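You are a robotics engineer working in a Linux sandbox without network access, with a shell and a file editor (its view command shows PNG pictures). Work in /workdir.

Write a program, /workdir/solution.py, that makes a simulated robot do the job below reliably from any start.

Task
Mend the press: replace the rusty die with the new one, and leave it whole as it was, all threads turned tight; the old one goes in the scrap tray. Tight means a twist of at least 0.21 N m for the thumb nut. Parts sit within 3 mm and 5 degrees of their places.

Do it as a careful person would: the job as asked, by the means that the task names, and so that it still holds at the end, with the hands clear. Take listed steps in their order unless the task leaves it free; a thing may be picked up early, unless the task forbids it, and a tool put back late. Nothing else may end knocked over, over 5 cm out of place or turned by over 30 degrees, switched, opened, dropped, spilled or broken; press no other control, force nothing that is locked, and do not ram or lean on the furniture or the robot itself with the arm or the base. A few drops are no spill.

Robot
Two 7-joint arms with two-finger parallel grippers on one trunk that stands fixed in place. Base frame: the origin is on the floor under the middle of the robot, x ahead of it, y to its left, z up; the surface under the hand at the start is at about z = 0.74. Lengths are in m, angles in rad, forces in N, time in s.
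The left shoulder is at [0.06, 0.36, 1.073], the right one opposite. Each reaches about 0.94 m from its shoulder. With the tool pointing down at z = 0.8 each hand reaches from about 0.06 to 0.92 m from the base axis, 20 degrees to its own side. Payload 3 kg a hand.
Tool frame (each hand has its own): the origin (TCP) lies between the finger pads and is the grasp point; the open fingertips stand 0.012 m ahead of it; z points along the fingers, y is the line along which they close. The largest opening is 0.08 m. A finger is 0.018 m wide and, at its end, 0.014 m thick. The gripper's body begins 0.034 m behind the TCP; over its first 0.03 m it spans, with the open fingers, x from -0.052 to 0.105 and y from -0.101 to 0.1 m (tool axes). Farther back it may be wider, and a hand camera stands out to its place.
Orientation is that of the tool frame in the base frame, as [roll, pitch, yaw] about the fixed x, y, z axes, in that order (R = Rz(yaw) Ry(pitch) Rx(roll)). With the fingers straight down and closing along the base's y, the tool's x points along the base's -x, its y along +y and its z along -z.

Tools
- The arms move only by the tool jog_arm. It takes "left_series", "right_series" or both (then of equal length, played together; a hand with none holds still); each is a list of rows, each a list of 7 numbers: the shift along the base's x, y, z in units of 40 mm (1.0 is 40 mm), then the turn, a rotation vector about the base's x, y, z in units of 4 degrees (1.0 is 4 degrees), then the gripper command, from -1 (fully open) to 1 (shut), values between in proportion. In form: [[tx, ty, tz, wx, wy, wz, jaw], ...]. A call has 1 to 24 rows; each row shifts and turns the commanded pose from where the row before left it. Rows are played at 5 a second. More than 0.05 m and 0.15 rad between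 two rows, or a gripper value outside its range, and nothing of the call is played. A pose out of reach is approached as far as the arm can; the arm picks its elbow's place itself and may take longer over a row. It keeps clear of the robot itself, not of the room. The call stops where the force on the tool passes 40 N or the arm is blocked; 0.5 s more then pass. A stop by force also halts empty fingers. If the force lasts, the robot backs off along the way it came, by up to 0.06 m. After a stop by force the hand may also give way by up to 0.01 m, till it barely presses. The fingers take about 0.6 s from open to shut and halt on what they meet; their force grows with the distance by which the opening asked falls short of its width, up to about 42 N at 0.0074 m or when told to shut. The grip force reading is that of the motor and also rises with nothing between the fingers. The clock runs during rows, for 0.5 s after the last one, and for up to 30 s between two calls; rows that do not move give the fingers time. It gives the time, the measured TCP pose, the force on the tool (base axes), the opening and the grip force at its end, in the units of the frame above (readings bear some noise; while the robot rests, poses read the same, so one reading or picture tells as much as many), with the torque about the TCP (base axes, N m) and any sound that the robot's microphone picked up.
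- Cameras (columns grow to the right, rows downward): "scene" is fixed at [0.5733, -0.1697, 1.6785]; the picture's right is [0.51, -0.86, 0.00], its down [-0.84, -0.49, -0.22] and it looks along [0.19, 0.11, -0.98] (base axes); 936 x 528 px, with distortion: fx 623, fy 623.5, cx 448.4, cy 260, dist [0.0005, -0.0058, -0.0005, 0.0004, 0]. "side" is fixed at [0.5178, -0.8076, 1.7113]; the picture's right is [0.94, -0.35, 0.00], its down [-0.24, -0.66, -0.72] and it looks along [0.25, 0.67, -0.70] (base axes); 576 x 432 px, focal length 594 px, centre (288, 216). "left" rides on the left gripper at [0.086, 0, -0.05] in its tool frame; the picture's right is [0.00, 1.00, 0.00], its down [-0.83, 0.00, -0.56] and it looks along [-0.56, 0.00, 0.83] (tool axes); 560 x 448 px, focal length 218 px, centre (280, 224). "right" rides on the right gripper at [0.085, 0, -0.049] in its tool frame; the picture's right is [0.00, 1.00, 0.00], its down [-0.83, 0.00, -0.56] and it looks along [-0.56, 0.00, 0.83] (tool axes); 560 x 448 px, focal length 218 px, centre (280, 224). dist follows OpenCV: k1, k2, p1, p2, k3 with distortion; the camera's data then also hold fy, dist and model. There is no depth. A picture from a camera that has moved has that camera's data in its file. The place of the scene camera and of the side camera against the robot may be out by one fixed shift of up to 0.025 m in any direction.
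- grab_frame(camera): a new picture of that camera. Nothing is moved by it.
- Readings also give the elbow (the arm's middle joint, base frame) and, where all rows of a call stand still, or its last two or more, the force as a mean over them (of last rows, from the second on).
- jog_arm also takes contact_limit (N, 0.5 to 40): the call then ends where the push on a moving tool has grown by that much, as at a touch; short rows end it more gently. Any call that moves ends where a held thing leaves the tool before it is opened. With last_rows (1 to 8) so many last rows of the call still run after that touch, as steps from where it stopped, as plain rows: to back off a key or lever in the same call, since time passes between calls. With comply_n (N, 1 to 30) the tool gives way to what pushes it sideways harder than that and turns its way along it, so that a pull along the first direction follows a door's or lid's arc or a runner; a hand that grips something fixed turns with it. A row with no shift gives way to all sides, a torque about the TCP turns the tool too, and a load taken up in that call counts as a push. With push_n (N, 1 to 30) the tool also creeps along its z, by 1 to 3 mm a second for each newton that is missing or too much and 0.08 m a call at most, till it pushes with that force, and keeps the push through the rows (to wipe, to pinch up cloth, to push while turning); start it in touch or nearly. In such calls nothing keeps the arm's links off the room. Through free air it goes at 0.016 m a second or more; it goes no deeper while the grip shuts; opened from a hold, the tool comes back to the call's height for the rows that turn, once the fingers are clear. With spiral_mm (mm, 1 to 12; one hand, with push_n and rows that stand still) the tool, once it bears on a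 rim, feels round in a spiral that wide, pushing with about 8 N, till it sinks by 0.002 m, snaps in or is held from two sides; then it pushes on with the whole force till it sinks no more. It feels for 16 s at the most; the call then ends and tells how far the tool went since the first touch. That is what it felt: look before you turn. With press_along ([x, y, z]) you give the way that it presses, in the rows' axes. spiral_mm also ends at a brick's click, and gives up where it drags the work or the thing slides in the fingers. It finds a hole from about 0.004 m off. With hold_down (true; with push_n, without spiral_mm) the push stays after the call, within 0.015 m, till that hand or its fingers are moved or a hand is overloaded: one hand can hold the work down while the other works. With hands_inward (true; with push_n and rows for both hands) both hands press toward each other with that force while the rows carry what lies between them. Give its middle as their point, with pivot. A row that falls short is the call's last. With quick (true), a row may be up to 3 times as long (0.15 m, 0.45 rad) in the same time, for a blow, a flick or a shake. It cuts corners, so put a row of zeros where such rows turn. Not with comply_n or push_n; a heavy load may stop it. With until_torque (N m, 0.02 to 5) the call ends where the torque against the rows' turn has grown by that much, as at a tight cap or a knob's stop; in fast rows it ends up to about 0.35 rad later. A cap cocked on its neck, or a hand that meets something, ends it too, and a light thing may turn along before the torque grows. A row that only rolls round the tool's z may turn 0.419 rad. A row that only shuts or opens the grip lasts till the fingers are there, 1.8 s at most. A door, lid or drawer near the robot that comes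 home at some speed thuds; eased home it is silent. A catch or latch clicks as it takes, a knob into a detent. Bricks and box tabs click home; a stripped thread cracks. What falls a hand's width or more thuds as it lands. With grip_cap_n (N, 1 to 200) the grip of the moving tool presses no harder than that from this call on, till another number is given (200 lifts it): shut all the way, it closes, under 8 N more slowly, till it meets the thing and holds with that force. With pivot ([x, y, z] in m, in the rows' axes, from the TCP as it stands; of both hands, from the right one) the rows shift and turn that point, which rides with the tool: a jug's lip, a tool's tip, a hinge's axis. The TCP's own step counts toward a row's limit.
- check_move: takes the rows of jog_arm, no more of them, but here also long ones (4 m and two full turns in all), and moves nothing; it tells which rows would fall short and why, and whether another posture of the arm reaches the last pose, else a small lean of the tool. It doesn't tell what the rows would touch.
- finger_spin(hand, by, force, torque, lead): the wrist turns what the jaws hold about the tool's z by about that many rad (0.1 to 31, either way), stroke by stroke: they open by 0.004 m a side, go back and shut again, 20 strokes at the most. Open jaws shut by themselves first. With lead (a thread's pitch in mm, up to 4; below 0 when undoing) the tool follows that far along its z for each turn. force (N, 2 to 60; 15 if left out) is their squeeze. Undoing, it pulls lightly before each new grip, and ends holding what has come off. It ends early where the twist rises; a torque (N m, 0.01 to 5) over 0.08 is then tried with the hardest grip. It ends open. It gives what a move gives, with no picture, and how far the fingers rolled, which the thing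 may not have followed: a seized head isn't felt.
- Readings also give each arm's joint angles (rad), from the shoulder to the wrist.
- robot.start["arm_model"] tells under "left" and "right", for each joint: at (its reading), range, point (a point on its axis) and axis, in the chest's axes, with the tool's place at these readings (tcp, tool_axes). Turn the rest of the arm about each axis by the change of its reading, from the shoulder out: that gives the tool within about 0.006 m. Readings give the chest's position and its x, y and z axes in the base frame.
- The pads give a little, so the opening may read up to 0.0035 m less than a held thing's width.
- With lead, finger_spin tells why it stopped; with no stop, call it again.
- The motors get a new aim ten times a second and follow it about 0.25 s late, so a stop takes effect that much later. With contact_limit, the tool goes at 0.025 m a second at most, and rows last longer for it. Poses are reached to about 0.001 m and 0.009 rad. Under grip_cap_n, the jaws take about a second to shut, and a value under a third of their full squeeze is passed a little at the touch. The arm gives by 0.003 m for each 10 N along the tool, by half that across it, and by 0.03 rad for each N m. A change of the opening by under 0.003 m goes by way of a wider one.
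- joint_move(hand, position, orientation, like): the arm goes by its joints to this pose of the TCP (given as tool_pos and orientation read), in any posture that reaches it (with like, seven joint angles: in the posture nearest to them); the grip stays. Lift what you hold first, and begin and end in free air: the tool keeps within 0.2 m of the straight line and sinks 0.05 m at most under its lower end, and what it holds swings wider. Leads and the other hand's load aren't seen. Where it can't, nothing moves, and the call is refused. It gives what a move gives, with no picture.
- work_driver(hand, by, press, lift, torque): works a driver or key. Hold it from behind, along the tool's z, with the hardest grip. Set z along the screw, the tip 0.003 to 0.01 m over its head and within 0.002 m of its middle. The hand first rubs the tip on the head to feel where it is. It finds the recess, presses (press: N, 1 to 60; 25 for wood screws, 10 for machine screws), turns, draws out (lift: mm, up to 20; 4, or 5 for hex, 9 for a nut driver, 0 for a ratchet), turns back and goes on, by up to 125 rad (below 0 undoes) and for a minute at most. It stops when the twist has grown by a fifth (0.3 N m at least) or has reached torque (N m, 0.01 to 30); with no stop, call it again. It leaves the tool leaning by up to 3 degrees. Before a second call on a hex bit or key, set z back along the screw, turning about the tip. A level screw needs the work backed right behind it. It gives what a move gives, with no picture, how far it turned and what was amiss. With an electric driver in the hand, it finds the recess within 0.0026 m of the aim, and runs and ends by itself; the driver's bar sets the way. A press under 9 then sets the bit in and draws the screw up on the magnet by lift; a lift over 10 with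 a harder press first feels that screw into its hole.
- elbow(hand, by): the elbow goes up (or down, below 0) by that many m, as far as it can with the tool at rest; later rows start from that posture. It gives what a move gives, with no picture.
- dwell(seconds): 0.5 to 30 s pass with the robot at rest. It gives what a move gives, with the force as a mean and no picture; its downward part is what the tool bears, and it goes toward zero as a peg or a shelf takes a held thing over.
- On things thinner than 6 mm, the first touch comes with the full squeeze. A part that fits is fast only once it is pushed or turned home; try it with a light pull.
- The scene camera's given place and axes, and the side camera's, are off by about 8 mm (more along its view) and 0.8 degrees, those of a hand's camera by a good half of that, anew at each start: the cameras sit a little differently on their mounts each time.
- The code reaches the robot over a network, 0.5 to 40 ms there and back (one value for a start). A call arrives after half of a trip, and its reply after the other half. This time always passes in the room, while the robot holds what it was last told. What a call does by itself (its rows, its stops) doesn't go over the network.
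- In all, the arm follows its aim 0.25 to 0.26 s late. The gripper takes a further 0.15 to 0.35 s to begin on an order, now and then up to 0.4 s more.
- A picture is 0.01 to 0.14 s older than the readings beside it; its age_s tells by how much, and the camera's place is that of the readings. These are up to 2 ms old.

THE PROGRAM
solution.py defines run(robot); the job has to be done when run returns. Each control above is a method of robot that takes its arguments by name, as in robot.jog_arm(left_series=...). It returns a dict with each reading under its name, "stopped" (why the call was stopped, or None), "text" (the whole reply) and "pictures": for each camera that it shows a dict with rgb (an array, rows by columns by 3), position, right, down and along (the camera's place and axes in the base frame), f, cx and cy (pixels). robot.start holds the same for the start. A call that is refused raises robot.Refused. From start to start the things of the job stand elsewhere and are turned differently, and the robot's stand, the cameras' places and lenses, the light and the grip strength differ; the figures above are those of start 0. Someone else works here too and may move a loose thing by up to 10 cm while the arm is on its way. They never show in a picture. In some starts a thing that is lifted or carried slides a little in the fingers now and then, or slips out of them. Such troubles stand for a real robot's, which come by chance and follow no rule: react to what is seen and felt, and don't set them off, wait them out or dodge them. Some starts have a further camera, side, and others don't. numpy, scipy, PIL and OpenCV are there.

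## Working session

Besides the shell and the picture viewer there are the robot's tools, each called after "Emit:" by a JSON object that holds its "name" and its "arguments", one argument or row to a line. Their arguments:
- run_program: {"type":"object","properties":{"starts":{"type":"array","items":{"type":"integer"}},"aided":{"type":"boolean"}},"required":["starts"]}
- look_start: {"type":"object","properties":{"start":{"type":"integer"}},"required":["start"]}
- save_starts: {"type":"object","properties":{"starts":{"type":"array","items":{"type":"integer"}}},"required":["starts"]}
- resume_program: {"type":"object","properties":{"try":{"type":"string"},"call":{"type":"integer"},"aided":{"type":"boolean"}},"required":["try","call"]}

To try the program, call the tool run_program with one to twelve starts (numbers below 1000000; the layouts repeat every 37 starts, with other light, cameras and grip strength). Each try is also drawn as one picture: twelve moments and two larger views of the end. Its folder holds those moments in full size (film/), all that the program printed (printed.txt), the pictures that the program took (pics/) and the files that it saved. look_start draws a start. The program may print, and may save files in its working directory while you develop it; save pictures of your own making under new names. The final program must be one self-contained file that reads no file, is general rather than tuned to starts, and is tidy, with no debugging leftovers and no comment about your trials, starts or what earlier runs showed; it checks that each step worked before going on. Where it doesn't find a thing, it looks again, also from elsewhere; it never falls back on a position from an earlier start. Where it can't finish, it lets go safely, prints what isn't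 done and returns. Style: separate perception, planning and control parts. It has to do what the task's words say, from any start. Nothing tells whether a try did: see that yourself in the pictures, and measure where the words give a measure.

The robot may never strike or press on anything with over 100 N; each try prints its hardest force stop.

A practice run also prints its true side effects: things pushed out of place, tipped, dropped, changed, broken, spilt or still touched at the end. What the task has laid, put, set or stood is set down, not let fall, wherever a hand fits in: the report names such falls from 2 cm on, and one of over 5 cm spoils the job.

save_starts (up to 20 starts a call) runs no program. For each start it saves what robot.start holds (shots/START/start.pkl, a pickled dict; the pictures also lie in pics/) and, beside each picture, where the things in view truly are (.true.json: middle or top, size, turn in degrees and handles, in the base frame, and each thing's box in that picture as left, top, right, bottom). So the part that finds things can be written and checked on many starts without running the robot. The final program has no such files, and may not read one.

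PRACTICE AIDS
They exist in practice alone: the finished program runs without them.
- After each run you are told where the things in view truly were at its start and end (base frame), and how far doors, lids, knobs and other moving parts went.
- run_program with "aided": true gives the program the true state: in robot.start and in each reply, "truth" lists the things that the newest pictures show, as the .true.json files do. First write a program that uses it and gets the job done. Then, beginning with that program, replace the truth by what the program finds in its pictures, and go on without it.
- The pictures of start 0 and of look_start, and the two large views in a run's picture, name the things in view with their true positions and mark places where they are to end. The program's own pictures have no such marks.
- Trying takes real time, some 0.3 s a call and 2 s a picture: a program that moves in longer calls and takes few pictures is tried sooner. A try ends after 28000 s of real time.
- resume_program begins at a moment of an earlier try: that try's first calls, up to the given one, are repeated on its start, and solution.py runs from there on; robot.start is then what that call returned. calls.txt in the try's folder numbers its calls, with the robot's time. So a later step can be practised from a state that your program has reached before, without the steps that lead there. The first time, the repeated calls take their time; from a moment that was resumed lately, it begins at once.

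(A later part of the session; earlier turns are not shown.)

View /workdir/dev/m247.png

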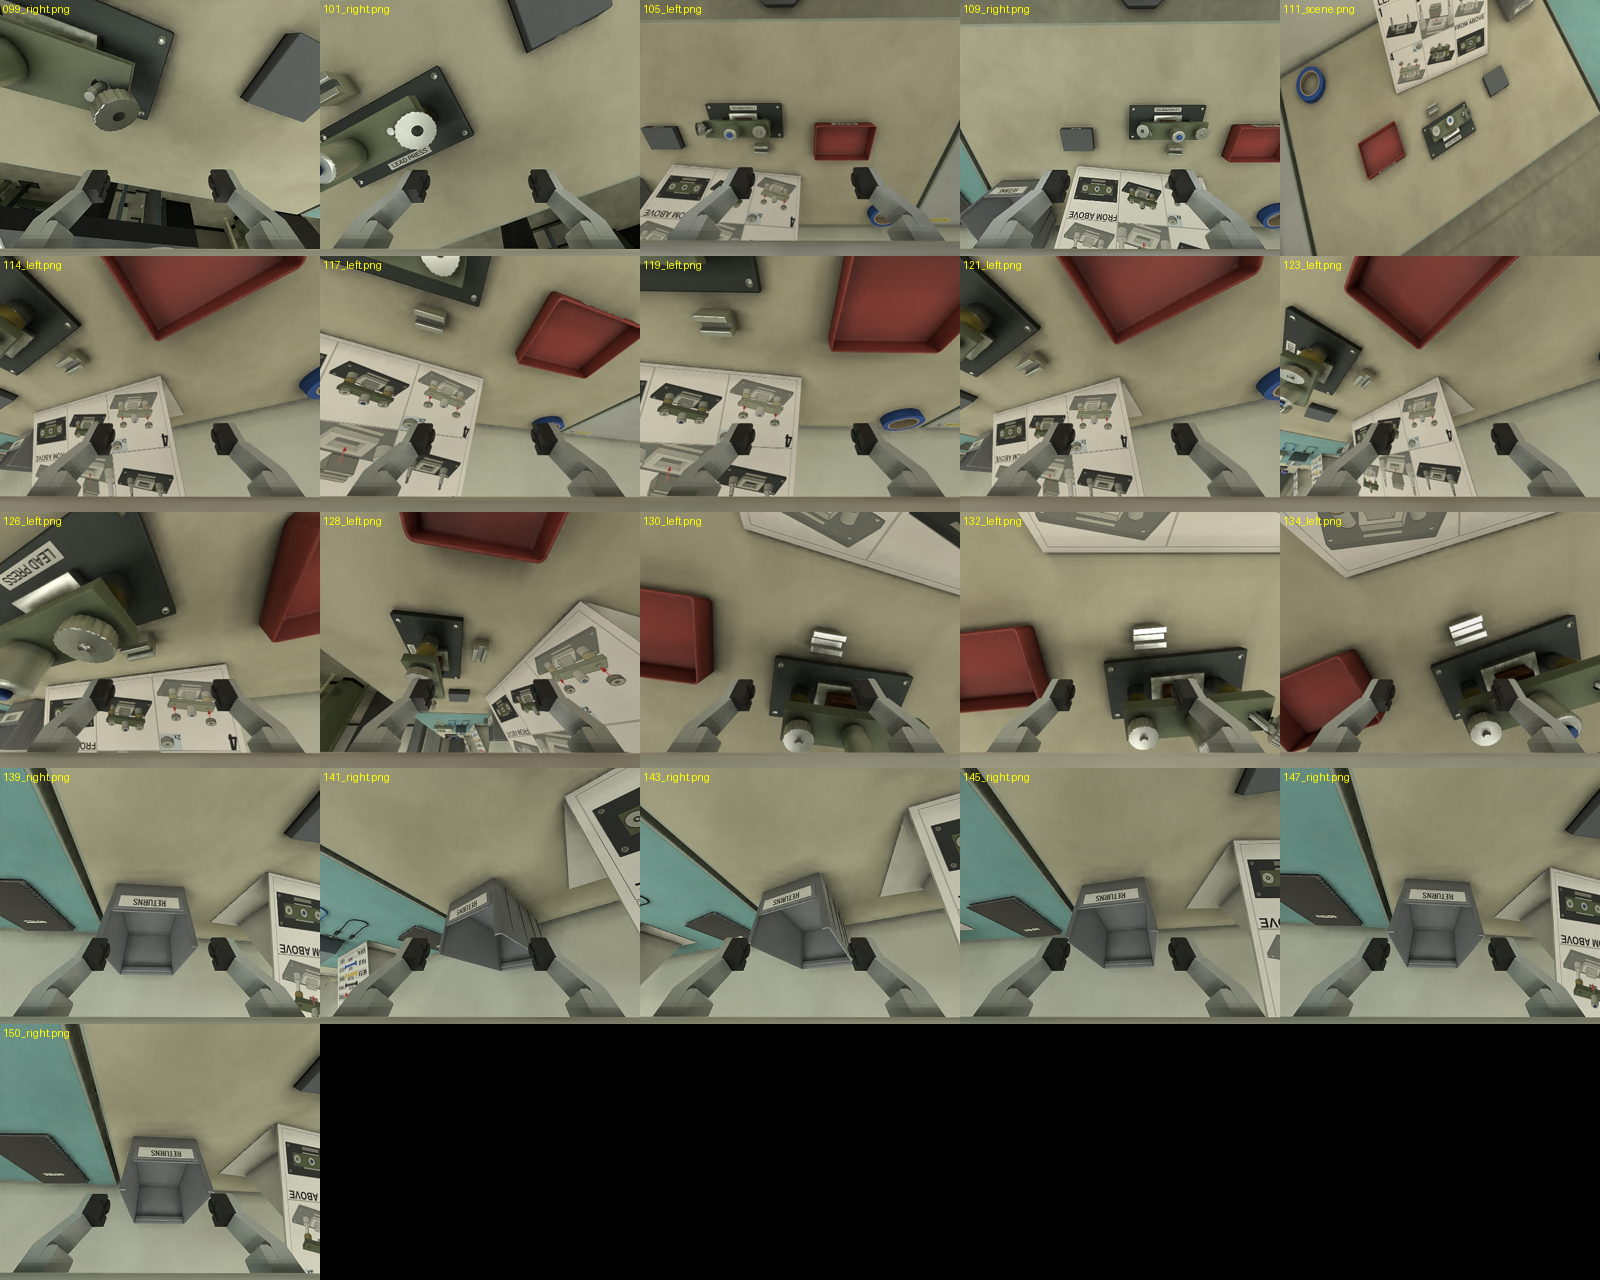

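```bash
cd /workdir && wc -l src/*.py solution.py && cat src/c_search.py
```

```text
   369 src/a_geometry.py
   249 src/b_vision.py
   315 src/c_search.py
   408 src/d_planning.py
   178 src/e_control.py
   630 src/f_job.py
  2149 solution.py
  4298 total


def yawed(rest, step, span=360):
    return Rotation.from_euler('z', np.arange(-span / 2, span / 2, step)[:, None], degrees=True).as_matrix() @ rest


def all_pairs(places, rotations):
    return np.repeat(places, len(rotations), 0), np.tile(rotations, (len(places), 1, 1))


def leaders(scores, places, rotations, count, near=0.008):
    """The indices of the best poses, leaving out those that are close to a better one."""
    order = np.argsort(-scores)[:5000]
    picks = []
    while len(order) and len(picks) < count:
        picks.append(order[0])
        alike = np.abs((rotations[order] * rotations[order[0]]).sum(1)).min(1) > 0.95
        order = order[~alike | (np.linalg.norm(places[order] - places[order[0]], axis=1) > near)]
    return picks


def find_level(shape, views, places, rotations, grain, ways=ON_A_PLANE):
    """The best match of a large shape that stands level at one of these places, turned in one of these ways."""
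    places, rotations = all_pairs(places, rotations)
    picks = leaders(rough_scores(shape, places, rotations, views, grain), places, rotations, 4, 3 * grain)
    poses = [refine(shape, Pose(places[k], rotations[k]), views, ways, (7, 6, 4, 4, 3, 3, 2, 2, 1.5, 1.5, 1.5))
             for k in picks]
    return best_of(Match(pose, agreement(shape, pose, views)) for pose in poses)


def tinted(view, places, test, radius):
    """Those places round which most of the picture passes the colour test."""
    size = max(3, int(2 * radius * view.focal[0] / np.linalg.norm(places.mean(0) - view.eye.p)))
    share = cv2.blur(test(*np.moveaxis(view.rgb, -1, 0)).astype(np.float32), (size, size))
    return places[(share[view.cells(view.project(places)[0])] > 0.55) & view.sees(places)]


def is_dark(red, green, blue):
    return red + green + blue < 320


def is_red(red, green, blue):
    return red > 1.2 * green + 2


def calibrate(sightings, press):
    """From the press as each view shows it: the true pose of the press, and how each camera sits on its mount."""
    cameras = sorted({camera for camera, _, _ in sightings})
    on_hand, fixed = np.repeat([0.005, 0.01, 0.0007], 3), np.repeat([0.02, 0.015, 0.0007], 3)
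    slack = np.concatenate([on_hand if camera in ('left', 'right') else fixed for camera in cameras])
    seen = []
    for camera, view, pose in sightings:
        points, pixels, _ = view.outline(WHOLE_PRESS, pose)
        seen.append((camera, view, pose.inward(points[::12]), pixels[::12]))

    def unpack(values):
        mounts = [Mount(Pose().nudged(off[:6]), off[6:]) for off in values[4:].reshape(-1, 9)]
        return press.nudged(np.r_[values[:3], 0, 0, values[3]]), dict(zip(cameras, mounts))

    def misfit(values):
        pose, mounts = unpack(values)
        errors = [values[4:] / slack]
        for camera, view, points, pixels in seen:
            local = mounts[camera].correct(view.reported).inward(pose.outward(points))
            errors.append((local[:, :2] / local[:, 2:] * view.focal + view.centre - pixels).ravel())
        return np.concatenate(errors)

    solution = least_squares(misfit, np.zeros(4 + len(slack)), x_scale=0.01)
    return *unpack(solution.x), np.sqrt(np.mean(solution.fun[len(slack):] ** 2))


def measure(views, rough):
    """The pose of the press and the cameras' mounts from named views of it, or None if these do not agree."""
    places = rough.p + grid(*[spaced(-0.04, 0.04, 0.005)] * 2, [-0.008, 0, 0.008])
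    matches = [find_level(WHOLE_PRESS, [view], places, yawed(rough.R, 2, 10), 0.004, ALL_WAYS) for _, view in views]
    for _ in range(3):
        sightings = [(*named, match.pose) for named, match in zip(views, matches) if match.score > GOOD_MATCH]
        if not sightings:
            return None
        press, mounts, misfit = calibrate(sightings, rough)
        for camera, view in views:
            view.eye = mounts.get(camera, Mount()).correct(view.reported)
        poses = [refine(WHOLE_PRESS, press, [view]) for _, view in views]
        matches = [Match(pose, agreement(WHOLE_PRESS, pose, [view])) for pose, (_, view) in zip(poses, views)]
    fewest = min(sum(camera == side for camera, _, _ in sightings) for side in ('left', 'right'))
    return (press, mounts) if fewest >= 3 and misfit < 1.0 else None


class Relief:
    """The heights of the bench and of the known things on it, within a box of places."""
    STEP = 0.002

    def __init__(self, things, surface, places):
        self.holds, self.level = surface.holds, surface.level
        self.corner = places[:, :2].min(0) - 0.1
        axes = [np.arange(low, high, self.STEP) for low, high in zip(self.corner, places[:, :2].max(0) + 0.1)]
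        sky = grid(*axes, [self.level + 1.0])
        self.heights = np.full([len(axis) for axis in axes], self.level)
        for thing in things:
            heights = np.full(len(sky), self.level)
            near = np.flatnonzero(np.abs(sky[:, :2] - thing.pose.p[:2]).max(1) < 0.12)
            for solid in thing.shape.solids:
                enter, leave = solid.span(thing.pose.inward(sky[near]), -UP @ thing.pose.R + 1e-9, 0.0005)
                heights[near] = np.maximum(heights[near], (enter < leave) * (self.level + 1.0005 - enter))
            trim = 9 if thing.shape is BRIDGE else 2        # a part can lie a little way under the bridge's plate
            self.heights = np.maximum(self.heights, ndimage.minimum_filter(heights.reshape(self.heights.shape), trim))

    def lower(self, shape, places, rotations):
        """The places at which the shape, let down from above, first touches."""
        hull = shape.surface(0.013).astype(np.float32)
        places = np.array(places)
        for start in range(0, len(places), BATCH):
            batch = slice(start, start + BATCH)
            offsets = hull @ rotations[batch].transpose(0, 2, 1).astype(np.float32)
            cells = (offsets[..., :2] + (places[batch, None, :2] - self.corner).astype(np.float32)) / self.STEP + 0.5
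            cells = np.clip(cells.astype(np.int32), 0, np.array(self.heights.shape) - 1)
            places[batch, 2] = (self.heights[cells[..., 0], cells[..., 1]] - offsets[..., 2]).max(1)
        return places


def busyness(places, views, radius, on_things):
    """The share of unexplained edges round each place, on the bare bench only or also on the known things."""
    total, voters = np.zeros(len(places)), np.full(len(places), 0.3)
    for view in views:
        distance = np.linalg.norm(places.mean(0) - view.eye.p)
        edges = np.linalg.norm(view.direction_field(distance, 0.003), axis=-1) > 0.45
        edges &= on_things | ~ndimage.binary_dilation(np.isfinite(view.depth), iterations=3)
        size = max(3, int(2 * radius * view.focal[0] / distance))
        share = cv2.blur(edges.astype(np.float32), (size, size))[view.cells(view.project(places)[0])]
        seen = view.sees(places, 0.05 if on_things else 0.01)
        total, voters = total + seen * np.log(share + 0.02), voters + seen
    return np.exp((total + 0.3 * np.log(0.02)) / voters)


def looks_rusty(shape, pose, views):
    """Whether the faces that a shape in this pose shows are red-brown."""
    points, red = pose.outward(0.8 * shape.surface(0.006)), []
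    for view in views:
        colours = view.rgb[view.cells(view.project(points[view.sees(points, 0.0)])[0])]
        red += list(is_red(*colours.T))
    return len(red) > 0 and np.mean(red) > 0.4


def home_in(shape, places, rotations, views, relief, wobble, population, count):
    """The best poses on the relief among those given and ever finer variations of them, turned by about the wobble."""
    random = np.random.default_rng(0)
    for spread, kept in ((1.0, 20), (0.6, 20), (0.35, 10), (0.2, 5), (0.0, 1)):
        places = relief.lower(shape, places, rotations)
        scores = rough_scores(shape, places, rotations, views, max(0.0015, 0.003 * spread)) - ~relief.holds(places)
        picks = leaders(scores, places, rotations, kept * count, 0.002 + 0.004 * spread)
        if spread:
            picks = np.resize(picks, population)
            turns = Rotation.from_rotvec(random.normal(0, spread, (population, 3)) * wobble, degrees=True)
            places = places[picks] + random.normal(0, 0.004 * spread, (population, 3))
            rotations = turns.as_matrix() @ rotations[picks]
    return [Pose(places[k], rotations[k]) for k in picks]


def plausibility(part, pose, others, level):
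    """How likely a part is to lean in this pose: touching one of the other things, and sunk into nothing firm."""
    points = pose.outward(part.shape.surface(0.003))
    firm = [thing for thing in others if not part.outweighs(thing)]
    if min(points[:, 2].min() - level, *(thing.distance(points) for thing in firm)) < -0.003:
        return 0.5
    return 0.95 if min(thing.distance(points) for thing in others) < 0.002 else 0.85


def ways_to_lie(part):
    """For each side on which a part can lie, the rotations to try."""
    step = 6 if part.shape is BRIDGE else 12
    upright_span = step if part.shape is NUT else 180
    return [yawed(rest, step, 360 if abs(rest[2, 2]) < 1 else upright_span) for rest in part.rests]


def likely_places(part, places, views, relief, count):
    """A few places at which the views show anything new on the bench, and a few with something like the part."""
    picks = peaks(places, busyness(places, views, 0.02, False), count)
    places = places[busyness(places, views, 0.022, True) > 0.1][::3 if part.shape is BRIDGE else 1]
    if len(places):
        places, rotations = all_pairs(places, np.vstack(ways_to_lie(part)))
        scores = rough_scores(part.shape, relief.lower(part.shape, places, rotations), rotations, views, 0.003)
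        picks = peaks(places, scores, count, picks)
    return picks


def lying_matches(part, place, views, relief):
    """Matches of a part that lies on one of its sides close to a place."""
    shape, far = part.shape, 0.028 if part.shape is BRIDGE else 0.012
    places = place + grid(*[spaced(-far, far, 0.004)] * 2, [0])
    poses = [pose for rotations in ways_to_lie(part)
             for pose in home_in(shape, *all_pairs(places, rotations), views, relief, [0, 0, 6], 600, 2)]
    matches = [rated(shape, refine(shape, pose, views, ON_A_PLANE), views) for pose in poses]
    for twin in [best_of(matches).pose @ twin for twin in part.twins]:
        pose = Pose(relief.lower(shape, [twin.p], twin.R[None])[0], twin.R)
        matches.append(rated(shape, refine(shape, pose, views, ON_A_PLANE), views))
    return matches


def leaning_matches(part, starts, views, relief, others):
    """Matches of a part that leans in some way, sought round these poses; they count for less than lying ones."""
    shape = part.shape
    starts = np.array([pose.p for pose in starts]), np.array([pose.R for pose in starts])
    poses = home_in(shape, *starts, views, relief, [20, 20, 15], 12000 if shape is DIE else 5000, 8)
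    matches = [rated(shape, refine(shape, pose, views), views) for pose in poses]
    matches += [rated(shape, refine(shape, best_of(matches).pose @ twin, views), views) for twin in part.twins]
    return [Match(match.pose, match.score * plausibility(part, match.pose, others, relief.level)) for match in matches]


def recognise(part, views, others, surface, places, seats=(), count=1):
    """The best matches of a part that lies or leans at one of these places, or is in one of the seats."""
    if not surface.holds(places).any():
        return []
    for view in views:
        view.cover(others)
        surface.discount_clutter(view)
    shape, relief = part.shape, Relief(others, surface, places)
    groups = [lying_matches(part, place, views, relief)
              for place in likely_places(part, places[surface.holds(places)], views, relief, count + 1)]
    if seats:
        groups.append([rated(shape, refine(shape, seat, views, ALL_WAYS[:, :3]), views) for seat in seats])
    matches = [match for group in groups for match in group]
    for rank, group in enumerate(groups):
        if rank == 0 or best_of(group).score > 0.7 * best_of(matches).score:
            matches += leaning_matches(part, [match.pose for match in group], views, relief, others)
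    matches = sorted((match for match in matches if surface.holds(match.pose.p)), key=lambda match: -match.score)
    best = []
    for match in matches:
        if (all(np.linalg.norm(match.pose.p - other.pose.p) > 0.03 for other in best)
                and (shape is not DIE or part.rusty == looks_rusty(DIE, match.pose, views))):
            gaps = [(other.score, *part.gap(other.pose, match.pose)) for other in matches]
            match.rival = max([score for score, distance, angle in gaps if distance < 0.03 and angle > 25], default=0.0)
            best.append(match)
    return best[:count]


def find_held(part, view, held):
    """The pose of a held part in the tool frame, sought round the one believed; it can slide along the pads."""
    tool = view.hand.pose
    view.cover([])
    slides = grid(spaced(-0.014, 0.014, 0.002), [-0.001, 0, 0.001], spaced(-0.006, 0.016, 0.002))
    pitches = Rotation.from_euler('y', spaced(-40, 40, 4)[:, None], degrees=True).as_matrix()
    places, rotations = all_pairs(tool.outward(held.p + slides), tool.R @ pitches @ held.R)
    scores = rough_scores(part.shape, places, rotations, [view], 0.0015)
    scores -= 0.1 * np.linalg.norm(rotations - tool.R @ held.R, axis=(1, 2))
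    ways = np.kron(np.eye(2), tool.R)[:, [0, 1, 2, 4]]
    starts = [tool @ held] + [Pose(places[k], rotations[k]) for k in leaders(scores, places, rotations, 8, 0.003)]
    matches = [rated(part.shape, refine(part.shape, start, [view], ways), [view]) for start in starts]
    best = matches[0] if matches[0].score > 0.93 * best_of(matches).score else best_of(matches)
    found = part.like(tool.inverse() @ best.pose, held.R)
    shift, pitch = found.p - held.p, Rotation.from_matrix(found.R @ held.R.T).as_rotvec(degrees=True)[1]
    sight = held.p - tool.inward(view.eye.p)
    sight /= np.linalg.norm(sight)
    # One picture tells depth and pitch only roughly: within that doubt, take the part to have slid straight down.
    depth = np.clip(shift[0] / sight[0], -0.0025, 0.0025)
    return Match(Pose(found.p - sight * depth, turn('y', shrunk(pitch, 1.5)) @ held.R), best.score)


class Surface:
    """Which parts of the bench top are bare, and where tall clutter stands, from views of all of it."""
    STEP = 0.005
    X, Y = np.arange(0.4, 1.2, STEP), np.arange(-0.7, 0.7, STEP)

    def __init__(self, views, press, things):
        self.level = press.p[2]
        places = grid(self.X, self.Y, [self.level])
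        pictured, bare, known = np.any([self.read(view, places, press, things) for view in views], 0)
        known = ndimage.binary_dilation(known, iterations=3)
        on_bench = np.cumsum(bare, 0) > 0
        tall, wide = (ndimage.binary_opening(on_bench & pictured & ~bare & ~known, np.ones((n, n))) for n in (11, 17))
        tall &= wide | ~ndimage.binary_propagation(wide, mask=tall)     # a small thing by a wide one is no part of it
        inside = ndimage.distance_transform_edt(tall).ravel() * self.STEP
        rim = (inside > 0) & (inside < 0.11)
        self.clutter = places[rim] + np.outer(2.2 * inside[rim], UP)
        self.room = ndimage.distance_transform_edt(bare | known) * self.STEP
        self.inland = ndimage.distance_transform_edt(on_bench) * self.STEP
        self.plain = np.pad((on_bench & ~tall)[1:-1, 1:-1], 1)
        self.open = ndimage.binary_erosion(on_bench, iterations=3) & ~ndimage.binary_erosion(tall, iterations=3)

    def read(self, view, places, press, things):
        """Which places a view shows, which of them as smooth bench top, and which are behind known things."""
        view.cover(things)
        cells = view.cells(view.project(places)[0])
        pictured = view.sees(places)
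        known = ~pictured & view.sees(places, 0.03)
        smooth = view.slopes[..., :2].sum(-1) < 1.7 * view.faint
        regions = ndimage.label(ndimage.binary_erosion(smooth))[0][cells] * pictured
        ring = (np.linalg.norm(places - press.p, axis=1) < 0.2) & (regions > 0)
        bare = np.zeros(len(places), bool)
        if ring.any():
            bare = regions == np.bincount(regions[ring]).argmax()
            ratio = np.log((view.rgb[cells] + 1) / np.median(view.rgb[cells][bare & ring] + 1, 0))
            bare &= (np.ptp(ratio, axis=1) < 0.15) & (np.abs(ratio.mean(1)) < 0.45)
        return np.reshape([pictured, bare, known], (3, len(self.X), -1))

    def cells(self, points):
        cells = np.round((points[..., :2] - [self.X[0], self.Y[0]]) / self.STEP).astype(int)
        return tuple(np.moveaxis(np.clip(cells, 0, np.array(self.room.shape) - 1), -1, 0))

    def discount_clutter(self, view):
        """Makes the edges that a view shows on clutter or off the bench count for less."""
        rays = view.rays((0, 0), view.size) @ view.eye.R.T
        places = view.eye.p + rays * (self.level - view.eye.p[2]) / np.minimum(rays[..., 2:], -1e-6)
        view.trust[~self.plain[self.cells(places)]] = 0.5

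    def room_at(self, points):
        """How far the bench is bare round these points."""
        return self.room[self.cells(points)]

    def inland_at(self, points):
        """How far these points are from the edge of the bench."""
        return self.inland[self.cells(points)]

    def holds(self, places):
        """Which of these places are on the bench and outside the clutter."""
        return self.open[self.cells(places)]
```

```bash
cd /workdir && sed -n 1,420p src/f_job.py
```

```text
# ========================================================================================= the job


class Crew:
    """Both arms at the bench: only one at a time is out, and its ways lead over the things on the bench."""

    def __init__(self, robot):
        self.body, self.bench = Body(robot), Bench()
        self.arms = {side: Arm(self.body, side) for side in ('left', 'right')}

    def nearest_arm(self, place):
        return min(self.arms.values(), key=lambda arm: np.linalg.norm(place - arm.reach.shoulder))

    def other(self, arm):
        return self.arms['right' if arm.side == 'left' else 'left']

    def travel(self, arm, goal, opening=None):
        self.send_home(self.other(arm))
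        if arm.twisted and not arm.part:
            self.send_home(arm)
            arm.untwist()
        self.follow_route(arm, goal, opening)

    def send_home(self, arm):
        if np.linalg.norm(arm.tool.p - arm.reach.home.p) > 0.02:
            self.follow_route(arm, arm.reach.home, 0.08)

    def follow_route(self, arm, goal, opening):
        load = (arm.part.shape, arm.held) if arm.part else None
        if opening and not load:
            arm.asked = opening
        widest = arm.opening if load else max(arm.opening, arm.asked)
        arm.move(*route(arm.reach, arm.tool, goal, self.bench.obstacles(), widest, load))


class Lookout:
    """Takes the cameras to where they can see, and enters what they find in the model of the bench."""

    def __init__(self, crew):
        self.crew, self.bench, self.body = crew, crew.bench, crew.body

    def area(self, step, height=0.0, middle=(0.74, 0.0), half=(0.24, 0.6)):
        return grid(*(spaced(*about(h, m), step) for h, m in zip(half, middle)), [self.bench.level + height])

    def look_from(self, arm, tool):
        self.crew.travel(arm, tool, 0.08)
        return arm.view()

    def overview(self, shift=0.0):
        """Pictures of the whole bench by camera name: from each hand, and from the fixed cameras with the arms away."""
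        views = {}
        for side, arm in self.crew.arms.items():
            target = np.array([0.79 - shift, arm.reach.sign * (0.14 + 2 * shift), self.bench.level])
            views[side] = self.look_from(arm, viewpoint(target, 0.36, -500 * shift * arm.reach.sign, -12))
            self.crew.send_home(arm)
        views.update({camera: self.body.view(camera) for camera in ('scene', 'side')})
        return {camera: view for camera, view in views.items() if view}

    def survey(self):
        """Finds the press, learns from it how the cameras sit, then finds the other things and the free room."""
        for shift in (0.0, 0.05, 0.09):
            views = self.overview(shift)
            if self.find_press(views) and self.measure_press(views) and self.find_tray(list(views.values())):
                self.map_bench(views)
                return
        raise Stuck('the press or the scrap tray is not to be seen')

    def find_press(self, views):
        """Seeks the press among the dark things in each view in turn, and tells whether it was found."""
        for view in views.values():
            view.cover([])
            places = tinted(view, self.area(0.006, 0.02), is_dark, 0.03) - UP * 0.02
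            match = len(places) and find_level(WHOLE_PRESS, [view], places, yawed(np.eye(3), 5, 180), 0.006)
            if match and match.score > GOOD_MATCH:
                self.place_press(match.pose)
                return True
        return False

    def place_press(self, pose):
        bench = self.bench
        bench.press.pose, bench.level = pose, pose.p[2]
        for part in (*bench.nuts, bench.bridge, bench.rusty_die):
            part.pose, part.sure = bench.seat(part), True

    def measure_press(self, overviews):
        """Views the press from all round with each hand, which gives its exact pose and the cameras' mounts."""
        bench, rough = self.bench, self.bench.press.pose
        views = list(overviews.items())
        for side, arm in self.crew.arms.items():
            tour = viewpoints(arm.reach, arm.tool, rough.p + UP * 0.04, 4, np.arange(0.17, 0.33, 0.02),
                              (-30, 0, 20), Obstacles(self.room_to_look(rough), bench.level))
            views += [(side, self.look_from(arm, tool)) for tool in tour]
        measured = measure(views, rough)
        if measured:
            self.place_press(measured[0])
            self.body.mounts.update(measured[1])
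        return bool(measured)

    @staticmethod
    def room_to_look(press):
        """Obstacles to assume before the bench is mapped: the press, low things round it and tall ones behind."""
        low = grid(spaced(-0.15, 0.2, 0.01), spaced(-0.4, 0.4, 0.01), [0.05]) + press.p
        tall = grid([0.19], spaced(-0.4, 0.4, 0.01), spaced(0.05, 0.25, 0.01)) + press.p
        return np.vstack([press.outward(WHOLE_PRESS.surface(0.004)) + UP * 0.01, low, tall])

    def find_by_tint(self, thing, views, test, radius):
        """Seeks a level thing of one colour and tells whether it was found."""
        for view in views:
            view.cover(self.bench.things(thing))
        places = np.unique(np.vstack([tinted(view, self.area(0.005), test, radius) for view in views]), axis=0)
        match = len(places) and find_level(thing.shape, views, places, yawed(np.eye(3), 6, 180), 0.005)
        if match and match.score > GOOD_MATCH:
            thing.pose = match.pose
            return True
        return False

    def find_tray(self, views):
        return self.find_by_tint(self.bench.tray, views, is_red, 0.035)

    def map_bench(self, views):
        bench = self.bench
        from_above = [view for camera, view in views.items() if camera != 'side']
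        self.find_by_tint(bench.block, from_above, is_dark, 0.028)
        bench.surface = Surface(from_above, bench.press.pose, bench.things())
        leads = self.leads(bench.new_die, from_above)
        bench.new_die.pose = leads[0] if leads else None

    def leads(self, part, views):
        """The likeliest poses of a part anywhere on the bench."""
        matches = recognise(part, views, self.bench.things(part), self.bench.surface, self.area(0.004, 0.015), count=2)
        return [match.pose for match in matches if match.score > 0.75 * POOR_MATCH]

    def locate(self, part):
        """Makes sure of a part's pose: close by where it was last known, and failing that all over the bench."""
        if part.sure or (part.pose is not None and self.close_in(part, part.pose.p)):
            return
        for shift in (0.0, 0.05, 0.09):
            views = [view for camera, view in self.overview(shift).items() if camera != 'side']
            if any(self.close_in(part, lead.p) for lead in self.leads(part, views)):
                return
        raise Stuck(f'the {part.name} is not to be seen')

    def close_in(self, part, place):
        """Seeks a part round a place in close views from several sides, and tells whether it was found."""
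        bench = self.bench
        others, obstacles = bench.things(part), bench.obstacles()
        lifts = np.arange(0, 0.011, 0.002) if part.shape is NUT else (0, 0.008)
        seats = [bench.seat(part).raised(lift) for lift in lifts]
        for count in (2, 3, 5):
            arm = self.crew.nearest_arm(place)
            place = np.r_[place[:2], min(place[2], bench.level + 0.04)]
            distances = np.arange(0.19 if part.shape is BRIDGE else 0.14, 0.34, 0.02)
            tour = viewpoints(arm.reach, arm.tool, place, count, distances, (-20, 0, 15), obstacles, others)
            views = [self.look_from(arm, tool) for tool in tour]
            places = self.area(0.004, 0.015, place[:2], (0.12, 0.12))
            matches = recognise(part, views, others, bench.surface, places, seats)
            if not matches or matches[0].score < POOR_MATCH:
                return False
            best = matches[0]
            near = np.linalg.norm((best.pose.p - place)[:2]) < 0.02 * count + 0.01
            clear = best.score > max(GOOD_MATCH, 1.1 * best.rival)
            if (near and clear) if count < 5 else (clear or (near and best.score > FAIR_MATCH)):
                self.enter(part, best.pose)
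                return True
            place = best.pose.p
        return False

    def enter(self, part, pose):
        """Notes where a part was found, and seeks the lighter parts that it must have pushed away from there."""
        part.pose, part.sure = part.like(pose, (part.pose or self.bench.press.pose).R), True
        points = pose.outward(part.shape.surface(0.003))
        for other in filter(part.outweighs, self.bench.things()):
            if other.distance(points) < -0.003 and not self.close_in(other, other.pose.p):
                other.pose, other.sure = None, False

    def confirm(self, arm, part):
        """Tells from one picture whether a part is still about as it was known, and sharpens its pose."""
        view = arm.view()
        view.cover(self.bench.things(part))
        pose = refine(part.shape, part.pose, [view], ON_A_PLANE)
        distance, angle = part.gap(pose, part.pose)
        part.sure = rated(part.shape, pose, [view]).score > 0.9 * GOOD_MATCH and distance < 0.005 and angle < 6
        if part.sure:
            part.pose = part.like(pose, part.pose.R)
        return part.sure

    def confirm_seat(self, arm, part):
        """Looks whether a part that the hand has just left is home; in doubt, from more sides."""
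        part.pose = self.bench.seat(part)
        if not (self.confirm(arm, part) and self.bench.seated(part)):
            part.sure = False
            self.locate(part)

    def confirm_tray(self, arm):
        """Checks in one picture that the tray is where it was known; if not, seeks it."""
        view, tray = arm.view(), self.bench.tray
        view.cover(self.bench.things(tray) + [Thing('load', arm.part.shape, arm.tool @ arm.held)])
        pose = refine(TRAY, tray.pose, [view], ON_A_PLANE, (8, 6, 4, 3, 2, 2))
        if agreement(TRAY, pose, [view]) > GOOD_MATCH and np.linalg.norm(pose.p - tray.pose.p) < 0.008:
            return True
        self.crew.travel(arm, viewpoint(tray.pose.p, 0.3, arm.reach.middle_yaw(tray.pose.p) + 45 * arm.reach.sign, 0))
        if not self.find_tray([arm.view()]):
            raise Trouble('the scrap tray is not where it was')
        return False

    def check_hold(self, arm):
        """Looks how the part sits in the fingers, and tells whether it has slid."""
        match = find_held(arm.part, arm.view(), arm.held)
        if match.score < FAIR_MATCH:
            return False
        distance, angle = arm.part.gap(match.pose, arm.held)
        arm.held = match.pose
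        return distance > 0.002 or angle > 2


class Handler:
    """Picks parts up and sets them down on the bench or in the tray."""
    CARRYING_GRIP = 40

    def __init__(self, crew, lookout):
        self.crew, self.bench, self.lookout = crew, crew.bench, lookout
        self.vain_grasps, self.vain_drags, self.taken_spots = [], [], []

    def straddle(self, arm, tool, way_in=UP):
        """Brings the open fingers down on either side of a part."""
        above = tool.shifted(way_in * 0.028)
        arm.settle(above, 0.0012)
        if arm.feel(tool, 5) and np.linalg.norm(arm.tool.p - tool.p) > 0.003:
            arm.move(above)
            raise Trouble('the hand met something on its way to a grasp')
        arm.settle(tool, 0.001)

    def pick(self, part, grasp):
        """Takes a part, once a last look shows it still in its place, lifts it clear and gives the arm that has it."""
        arm = self.crew.arms[grasp.reach.side]
        way_in = grasp.way_in(part.pose)
        self.crew.travel(arm, (part.pose @ grasp.tool).shifted(way_in * 0.05), grasp.opening)
        if not self.bench.seated(part) and not self.lookout.confirm(arm, part):
            raise Trouble(f'the {part.name} is not where it was')
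        tool, part.sure = part.pose @ grasp.tool, False
        self.vain_grasps.append(tool)
        self.straddle(arm, tool, way_in)
        arm.squeeze(self.CARRYING_GRIP, grasp.grip.width)
        self.vain_grasps.pop()
        clear = 0.058 if part.shape is BRIDGE and self.bench.engaged(part) else 0.03
        arm.take(part, grasp.grip, part.pose)
        arm.move(arm.tool.raised(clear), step=0.008)
        return arm

    def set_down(self, arm, spots, most_tilt=180, next_reach=None, check=None):
        """Stands the held part on one of the spots, lets go once it bears, and tells whether that was done."""
        part, obstacles = arm.part, self.bench.obstacles()
        for hold_seen in (False, True):
            tools = placings(part, arm.held, arm.reach, arm.tool, spots, obstacles, arm.width + 0.014, most_tilt)
            tool = best_placing(part, arm.held, tools, next_reach, self.bench)
            if tool is None:
                return False
            self.crew.travel(arm, tool.raised(0.03))
            if not hold_seen and check and not check(arm):
                return False
            if hold_seen or not self.lookout.check_hold(arm):
                break
        arm.move(tool.raised(0.012), step=0.01)
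        if not arm.feel(tool.raised(-0.03), 3) or arm.tool.p[2] > tool.p[2] + 0.008:
            self.taken_spots.append(tool.p)
            raise Trouble(f'the {part.name} did not meet the bench at its height')
        as_planned = abs(arm.tool.p[2] - tool.p[2]) < 0.003
        arm.release()
        arm.move(arm.tool.raised(0.045), step=0.015)
        if as_planned and part.pose.tilt < 4:
            part.pose, part.sure = standing(part, part.pose, spots[0][2]), True
        return True

    def park(self, arm, next_arm=None):
        """Sets the held part down on the bench close by, and where the next arm can take it."""
        part, reaches = arm.part, [arm.reach, (next_arm or arm).reach]
        spots = free_spots(part, self.bench, reaches, arm.tool.p, self.taken_spots)
        if not self.set_down(arm, spots, next_reach=reaches[1]):
            raise Trouble(f'there is no room to set the {part.name} down')

    def square_grasp(self, part, arm):
        grasp = best_square_grasp(part, arm.reach, arm.tool, self.bench)
        return None if grasp is None or was_tried(part.pose @ grasp.tool, self.vain_grasps) else grasp

    def any_grasp(self, part, arm):
        """The best grasp of a part as it lies, by this arm or else by the other; with none, the part is shifted."""
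        grasp = best_any_grasp(part, [arm.reach, self.crew.other(arm).reach], self.bench.obstacles(part),
                               self.vain_grasps)
        if grasp is None:
            self.vain_grasps, part.sure = [], False
            self.drag(part)
            raise Trouble(f'the {part.name} lay where no hand could take it')
        return grasp

    def drag(self, part):
        """Presses the shut fingertips on a part and draws it along the bench, if it can be reached at all."""
        reaches = [arm.reach for arm in self.crew.arms.values()]
        plan = dragging(part, reaches, self.bench.obstacles(part), self.vain_drags)
        if plan:
            reach, start, end = plan
            arm = self.crew.arms[reach.side]
            self.vain_drags.append(start)
            self.crew.travel(arm, start.raised(0.025), 0.001)
            arm.settle(start.raised(0.02))
            if arm.feel(start.raised(-0.006), 3) and arm.tool.p[2] < start.p[2] + 0.006:
                arm.wipe(end.p - start.p, 18)
                part.pose = part.pose.shifted(end.p - start.p)

    def lift(self, part, arm):
        """Picks a part up, if possible with this arm, and gives the arm that has it."""
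        grasp = self.square_grasp(part, arm)
        if grasp is None and self.bench.clear_of_press(part):
            grasp = best_any_grasp(part, [arm.reach], self.bench.obstacles(part), self.vain_grasps)
        return self.pick(part, grasp or self.square_grasp(part, self.crew.other(arm)) or self.any_grasp(part, arm))

    def discard(self, part):
        """Sets a part down in the scrap tray, or where the arm that reaches the tray can take it."""
        tray = self.bench.tray
        arm = self.lift(part, self.crew.nearest_arm(tray.pose.p))
        for _ in range(2):
            spots = list(tray.pose.outward(grid([0, -0.02, 0.02], [0, -0.035, 0.035], [0.004])))
            most_tilt = 180 if arm is self.crew.nearest_arm(tray.pose.p) else 12
            if self.set_down(arm, spots, most_tilt, check=self.lookout.confirm_tray):
                self.lookout.confirm(arm, part)
                return
        self.park(arm, self.crew.nearest_arm(tray.pose.p))

    def fetch(self, part, arm):
        """Gets a part into this arm's fingers with a square grasp, if need be after standing it up nearer by."""
        tilt = np.inf
        for _ in range(5):
            self.lookout.locate(part)
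            grasp = self.square_grasp(part, arm)
            if grasp:
                self.pick(part, grasp)
                return
            if part.pose.tilt > tilt - 20:      # setting it down here has brought it no nearer to that
                self.taken_spots.append(part.pose.p)
            tilt = part.pose.tilt
            self.park(self.pick(part, self.any_grasp(part, arm)), arm)
        raise Trouble(f'the {part.name} does not come to stand upright')

    def recover(self):
        """After trouble: sets down what the hands hold, and lifts them out of the work."""
        for arm in self.crew.arms.values():
            if arm.tool.p[2] > self.bench.level + 0.2 and not arm.part:
                continue
            if not arm.part and arm.asked == 0:
                arm.spread(max(arm.opening, arm.width or 0) + FINGER_GAP)
            arm.move(arm.tool.raised(0.06 if arm.part else 0.04), step=0.01)
            if arm.part:
                self.park(arm)


class Fitter:
    """Puts parts into the press, and turns the nuts off and on."""
    STROKE, TURNING_GRIP, TIGHTENING_GRIP, TIGHT = 280, 20, 32, 0.21
    NUT_OPENING, TURNING_BACK, THREAD_START = 0.041, 0.0085, 0.009

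    def __init__(self, crew, lookout, handler):
        self.crew, self.bench, self.lookout, self.handler = crew, crew.bench, lookout, handler

    def arm_for(self, part):
        return self.crew.nearest_arm(self.bench.seat(part).p)

    def line_up(self, arm, height):
        """Holds the part square at a height over its seat and gives the tool's pose with the part seated."""
        part, seat = arm.part, self.bench.seat(arm.part)
        yaws = {NUT: range(-180, 180, 10), DIE: (0, 180), BRIDGE: (0,)}[part.shape]
        seats = [Pose(seat.p, seat.R @ turn('z', yaw)) for yaw in yaws]
        seats = [seat for seat in seats if arm.reach.allows(seat @ arm.held.inverse())]
        if not seats:
            raise Trouble(f'the arm cannot bring the {part.name} to its seat as it is held')
        seat = min(seats, key=lambda seat: arm.reach.effort(arm.tool, seat @ arm.held.inverse()))
        self.crew.travel(arm, (seat @ arm.held.inverse()).raised(height))
        slid = self.lookout.check_hold(arm)
        tool = seat @ arm.held.inverse()
        if slid and (angle_between(tool.R[:, 2], -UP) > 12 or not arm.reach.allows(tool)
                     or self.bench.obstacles().hand_gap(tool, arm.width + 0.008) < 0.0005):
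            raise Trouble(f'the {part.name} has slid too far in the fingers')
        return tool

    def insert(self, arm, tool, entry, force, caught):
        """Lowers the held part from its entry height and pushes it home; caught higher up, it feels its way in."""
        def short():
            return arm.tool.p[2] - tool.p[2]

        if short() > entry + 0.01 and arm.feel(tool.raised(entry), force):
            raise Trouble(f'something is in the way of the {arm.part.name}')
        arm.settle(tool.raised(entry))
        touched = arm.feel(tool.raised(-0.012), 0.8 * force)
        for spiral_mm, slack in ((None, 0.003), (4, caught), (None, caught)):
            if short() > slack:
                arm.push(force, spiral_mm)
        if short() > caught or not touched:
            raise Trouble(f'the {arm.part.name} does not go into its place')

    def fit(self, part):
        """Puts the die into its pocket or the bridge on its posts, and looks that it is seated."""
        arm = self.arm_for(part)
        self.handler.fetch(part, arm)
        hover, entry, caught = (0.06, 0.058, 0.012) if part.shape is BRIDGE else (0.07, 0.016, 0.0055)
        self.insert(arm, self.line_up(arm, hover), entry, 10, caught)
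        arm.release()
        arm.move(arm.tool.raised(0.075), step=0.015)
        self.lookout.confirm_seat(arm, part)

    def nut_tool(self, arm, nut, height, end):
        """The tool's pose on a nut at a height over its seat, at the one or the other end of the wrist's stroke."""
        place = self.bench.seat(nut).p + UP * (height + self.TURNING_BACK)
        return tool_at(place, arm.reach.middle_yaw(place) + end * self.STROKE / 2)

    def reach_for_nut(self, arm, tool):
        self.crew.travel(arm, tool.raised(0.04), self.NUT_OPENING)
        self.handler.straddle(arm, tool)

    def regrip(self, arm, tool, force):
        if arm.asked != self.NUT_OPENING:
```

```bash
cd /workdir && sed -n 420,630p src/f_job.py
```

```text
        if arm.asked != self.NUT_OPENING:
            arm.spread(self.NUT_OPENING)
        back = arm.reach.attitude(tool)[2] - arm.yaw
        if abs(back) > 5:
            arm.roll(back)
        arm.settle(tool, 0.0012)
        arm.squeeze(force, NUT_WIDTH)

    @staticmethod
    def comes_away(arm):
        """Pulls lightly at the gripped nut and tells whether it follows."""
        before = arm.tool.p[2]
        arm.play([arm.row(UP * 0.005)])
        if arm.tool.p[2] - before > 0.0018:
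            return True
        arm.play([arm.row(UP * -0.005)])
        return False

    def unscrew(self, nut):
        """Turns a nut off its stud and parks it."""
        arm = self.arm_for(nut)
        height, nut.sure = max(0.0, self.bench.height(nut)), False
        self.reach_for_nut(arm, self.nut_tool(arm, nut, height, -1))
        lead = THREAD_PITCH * self.STROKE / 360
        for stroke in range(14):
            self.regrip(arm, self.nut_tool(arm, nut, height, -1), self.TURNING_GRIP if stroke else self.TIGHTENING_GRIP)
            if arm.roll(self.STROKE, lead, quick=True):
                raise Trouble(f'the {nut.name} does not turn')
            height = min(height + lead, self.THREAD_START)
            if height > 0.005 and self.comes_away(arm):
                break
        else:
            raise Trouble(f'the {nut.name} does not come off')
        arm.squeeze(self.handler.CARRYING_GRIP, NUT_WIDTH)
        arm.take(nut, nut.grips[0], Pose(arm.tool.p - UP * self.TURNING_BACK, arm.tool.R @ DOWNWARD @ turn('z', 90)))
        arm.move(arm.tool.raised(0.02), step=0.006)
        self.handler.park(arm)

    def put_on_stud(self, nut):
        arm = self.arm_for(nut)
        self.handler.fetch(nut, arm)
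        self.insert(arm, self.line_up(arm, 0.024).raised(self.THREAD_START), 0.012, 5, 0.0045)
        arm.let_go()
        arm.spread(self.NUT_OPENING)
        nut.pose = self.bench.seat(nut).raised(min(self.bench.height(nut), self.THREAD_START))

    def run_down(self, arm, nut):
        """Turns a nut down its stud until it resists, and gives how high over its seat it should then be."""
        height = max(0.0, self.bench.height(nut))
        lead = THREAD_PITCH * self.STROKE / 360
        for stroke in range(14):
            self.regrip(arm, self.nut_tool(arm, nut, height, 1), self.TURNING_GRIP)
            if height > self.THREAD_START - 0.002:
                arm.play([arm.row(UP * -0.0008)])
            before = arm.yaw
            stopped = arm.roll(-self.STROKE, -lead, quick=True, until_torque=0.12)
            height = max(0.0, height - THREAD_PITCH * (before - arm.yaw) / 360)
            if stopped:
                return height
            if stroke == 1 and self.comes_away(arm):
                raise Trouble(f'the thread of the {nut.name} does not catch')
        raise Trouble(f'the {nut.name} does not come to bear')

    def tighten(self, arm, nut):
        """Turns a seated nut on until the pads slip on it, and checks the twist that it has taken."""
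        for force in (self.TIGHTENING_GRIP, 1.4 * self.TIGHTENING_GRIP):
            self.regrip(arm, self.nut_tool(arm, nut, 0, 1), force)
            twists = []
            while len(twists) < 8 and not arm.roll(-16, per_row=4):
                twists.append(arm.reading('ft_torque')[2])
            if sum(twist > 1.25 * self.TIGHT for twist in twists) >= 2:
                return
        raise Trouble(f'the {nut.name} does not take the twist')

    def screw_on(self, nut):
        """Puts a nut on its stud, runs it down, tightens it and looks that it is seated."""
        arm = self.arm_for(nut)
        if self.bench.engaged(nut):
            self.reach_for_nut(arm, self.nut_tool(arm, nut, max(0.0, self.bench.height(nut)), 1))
        else:
            self.put_on_stud(nut)
        nut.sure = False
        if self.run_down(arm, nut) > 0.0025:
            self.handler.recover()
            self.lookout.locate(nut)
            if not self.bench.seated(nut):
                self.unscrew(nut)
                raise Trouble(f'the {nut.name} bound on its thread')
            self.reach_for_nut(arm, self.nut_tool(arm, nut, 0, 1))
        self.tighten(arm, nut)
        arm.spread(self.NUT_OPENING)
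        arm.move(arm.tool.raised(0.05), step=0.015)
        self.lookout.confirm_seat(arm, nut)


class Job:
    """The stages of the repair, each repeated from a new look until it is seen to be done."""
    TRIES = 12

    def __init__(self, robot):
        self.crew = Crew(robot)
        self.bench, self.lookout = self.crew.bench, Lookout(self.crew)
        self.handler = Handler(self.crew, self.lookout)
        self.fitter = Fitter(self.crew, self.lookout, self.handler)
        self.undone = self.stages()
        self.fumbles = 0            # how often in a row a nut was found lying on or behind the press

    def stages(self):
        """The name of each stage, and a function that has one go at it and tells whether it is done."""
        bench, bind = self.bench, functools.partial
        return [('survey the bench', self.survey),
                *((f'take the {nut.name} off', bind(self.take_off, nut)) for nut in bench.nuts),
                *((f'set the {part.name} aside', bind(self.set_aside, part)) for part in (bench.bridge, *bench.nuts)),
                ('put the rusty die in the scrap tray', self.scrap),
                ('fit the new die', bind(self.put_back, bench.new_die)),
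                ('put the bridge back', bind(self.put_back, bench.bridge)),
                *((f'screw the {nut.name} on tight', bind(self.fasten, nut)) for nut in bench.nuts)]

    def survey(self):
        self.lookout.survey()
        return True

    def take_off(self, nut):
        """Frees the bridge of a nut; one that has fallen on the press's base stays there until there is more room."""
        self.lookout.locate(nut)
        if self.bench.engaged(nut):
            self.fitter.unscrew(nut)
        elif not self.bench.below_bridge(nut):
            self.set_aside(nut)
        return self.bench.below_bridge(nut)

    def set_aside(self, part):
        self.lookout.locate(part)
        if not self.bench.clear_of_press(part):
            self.handler.park(self.handler.lift(part, self.fitter.arm_for(part)))
        return self.bench.clear_of_press(part)

    def scrap(self):
        die = self.bench.rusty_die
        self.lookout.locate(die)
        if not self.bench.in_tray(die):
            self.handler.discard(die)
        return self.bench.in_tray(die)

    def put_back(self, part):
        self.lookout.locate(part)
        if not self.bench.seated(part):
            self.fitter.fit(part)
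        return self.bench.seated(part)

    def fasten(self, nut):
        self.lookout.locate(nut)
        hemmed_in = self.bench.below_bridge(nut) and not self.bench.clear_of_press(nut)
        self.fumbles = self.fumbles + 1 if hemmed_in else 0
        if self.fumbles > 3:
            raise Setback(f'the {nut.name} cannot be taken from the press with the bridge on')
        self.fitter.screw_on(nut)
        return self.bench.seated(nut)

    def achieve(self, stage):
        """Repeats a stage until it is done, and clears up after each trouble."""
        for _ in range(self.TRIES):
            try:
                if stage():
                    return
            except Trouble as trouble:
                print(f'Trouble: {trouble}.')
                self.recover()
        raise Stuck('the same stage went wrong again and again')

    def recover(self):
        for _ in range(3):
            try:
                return self.handler.recover()
            except Trouble as trouble:
                print(f'Trouble: {trouble}.')
        raise Stuck('the hands do not come free')

    def withdraw(self):
        """Lowers what a hand still holds until it bears, lets go of it, and takes both hands away."""
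        for arm in self.crew.arms.values():
            try:
                if arm.part:
                    arm.move(tool_at(arm.tool.p + UP * 0.02, arm.yaw))
                    if arm.feel(arm.tool.raised(self.bench.level - arm.tool.p[2]), 3):
                        arm.release()
                self.crew.send_home(arm)
            except Trouble as trouble:
                print(f'Trouble: {trouble}.')

    def work_through(self):
        while self.undone:
            try:
                self.achieve(self.undone[0][1])
                self.undone.pop(0)
            except Setback as setback:
                print(f'Setback: {setback}.')
                self.undone = self.stages()[1:]

    def run(self):
        """Goes through the stages. Whatever stops them, it tells what is left undone and lets go safely."""
        try:
            self.work_through()
            print('Done: the new die is in, both nuts are tight, and the rusty die is in the scrap tray.')
        except Exception as reason:
            print(f'Stopped: {reason}. Not done: {"; ".join(name for name, _ in self.undone)}.')
        self.withdraw()


def run(robot):
    Job(robot).run()
```

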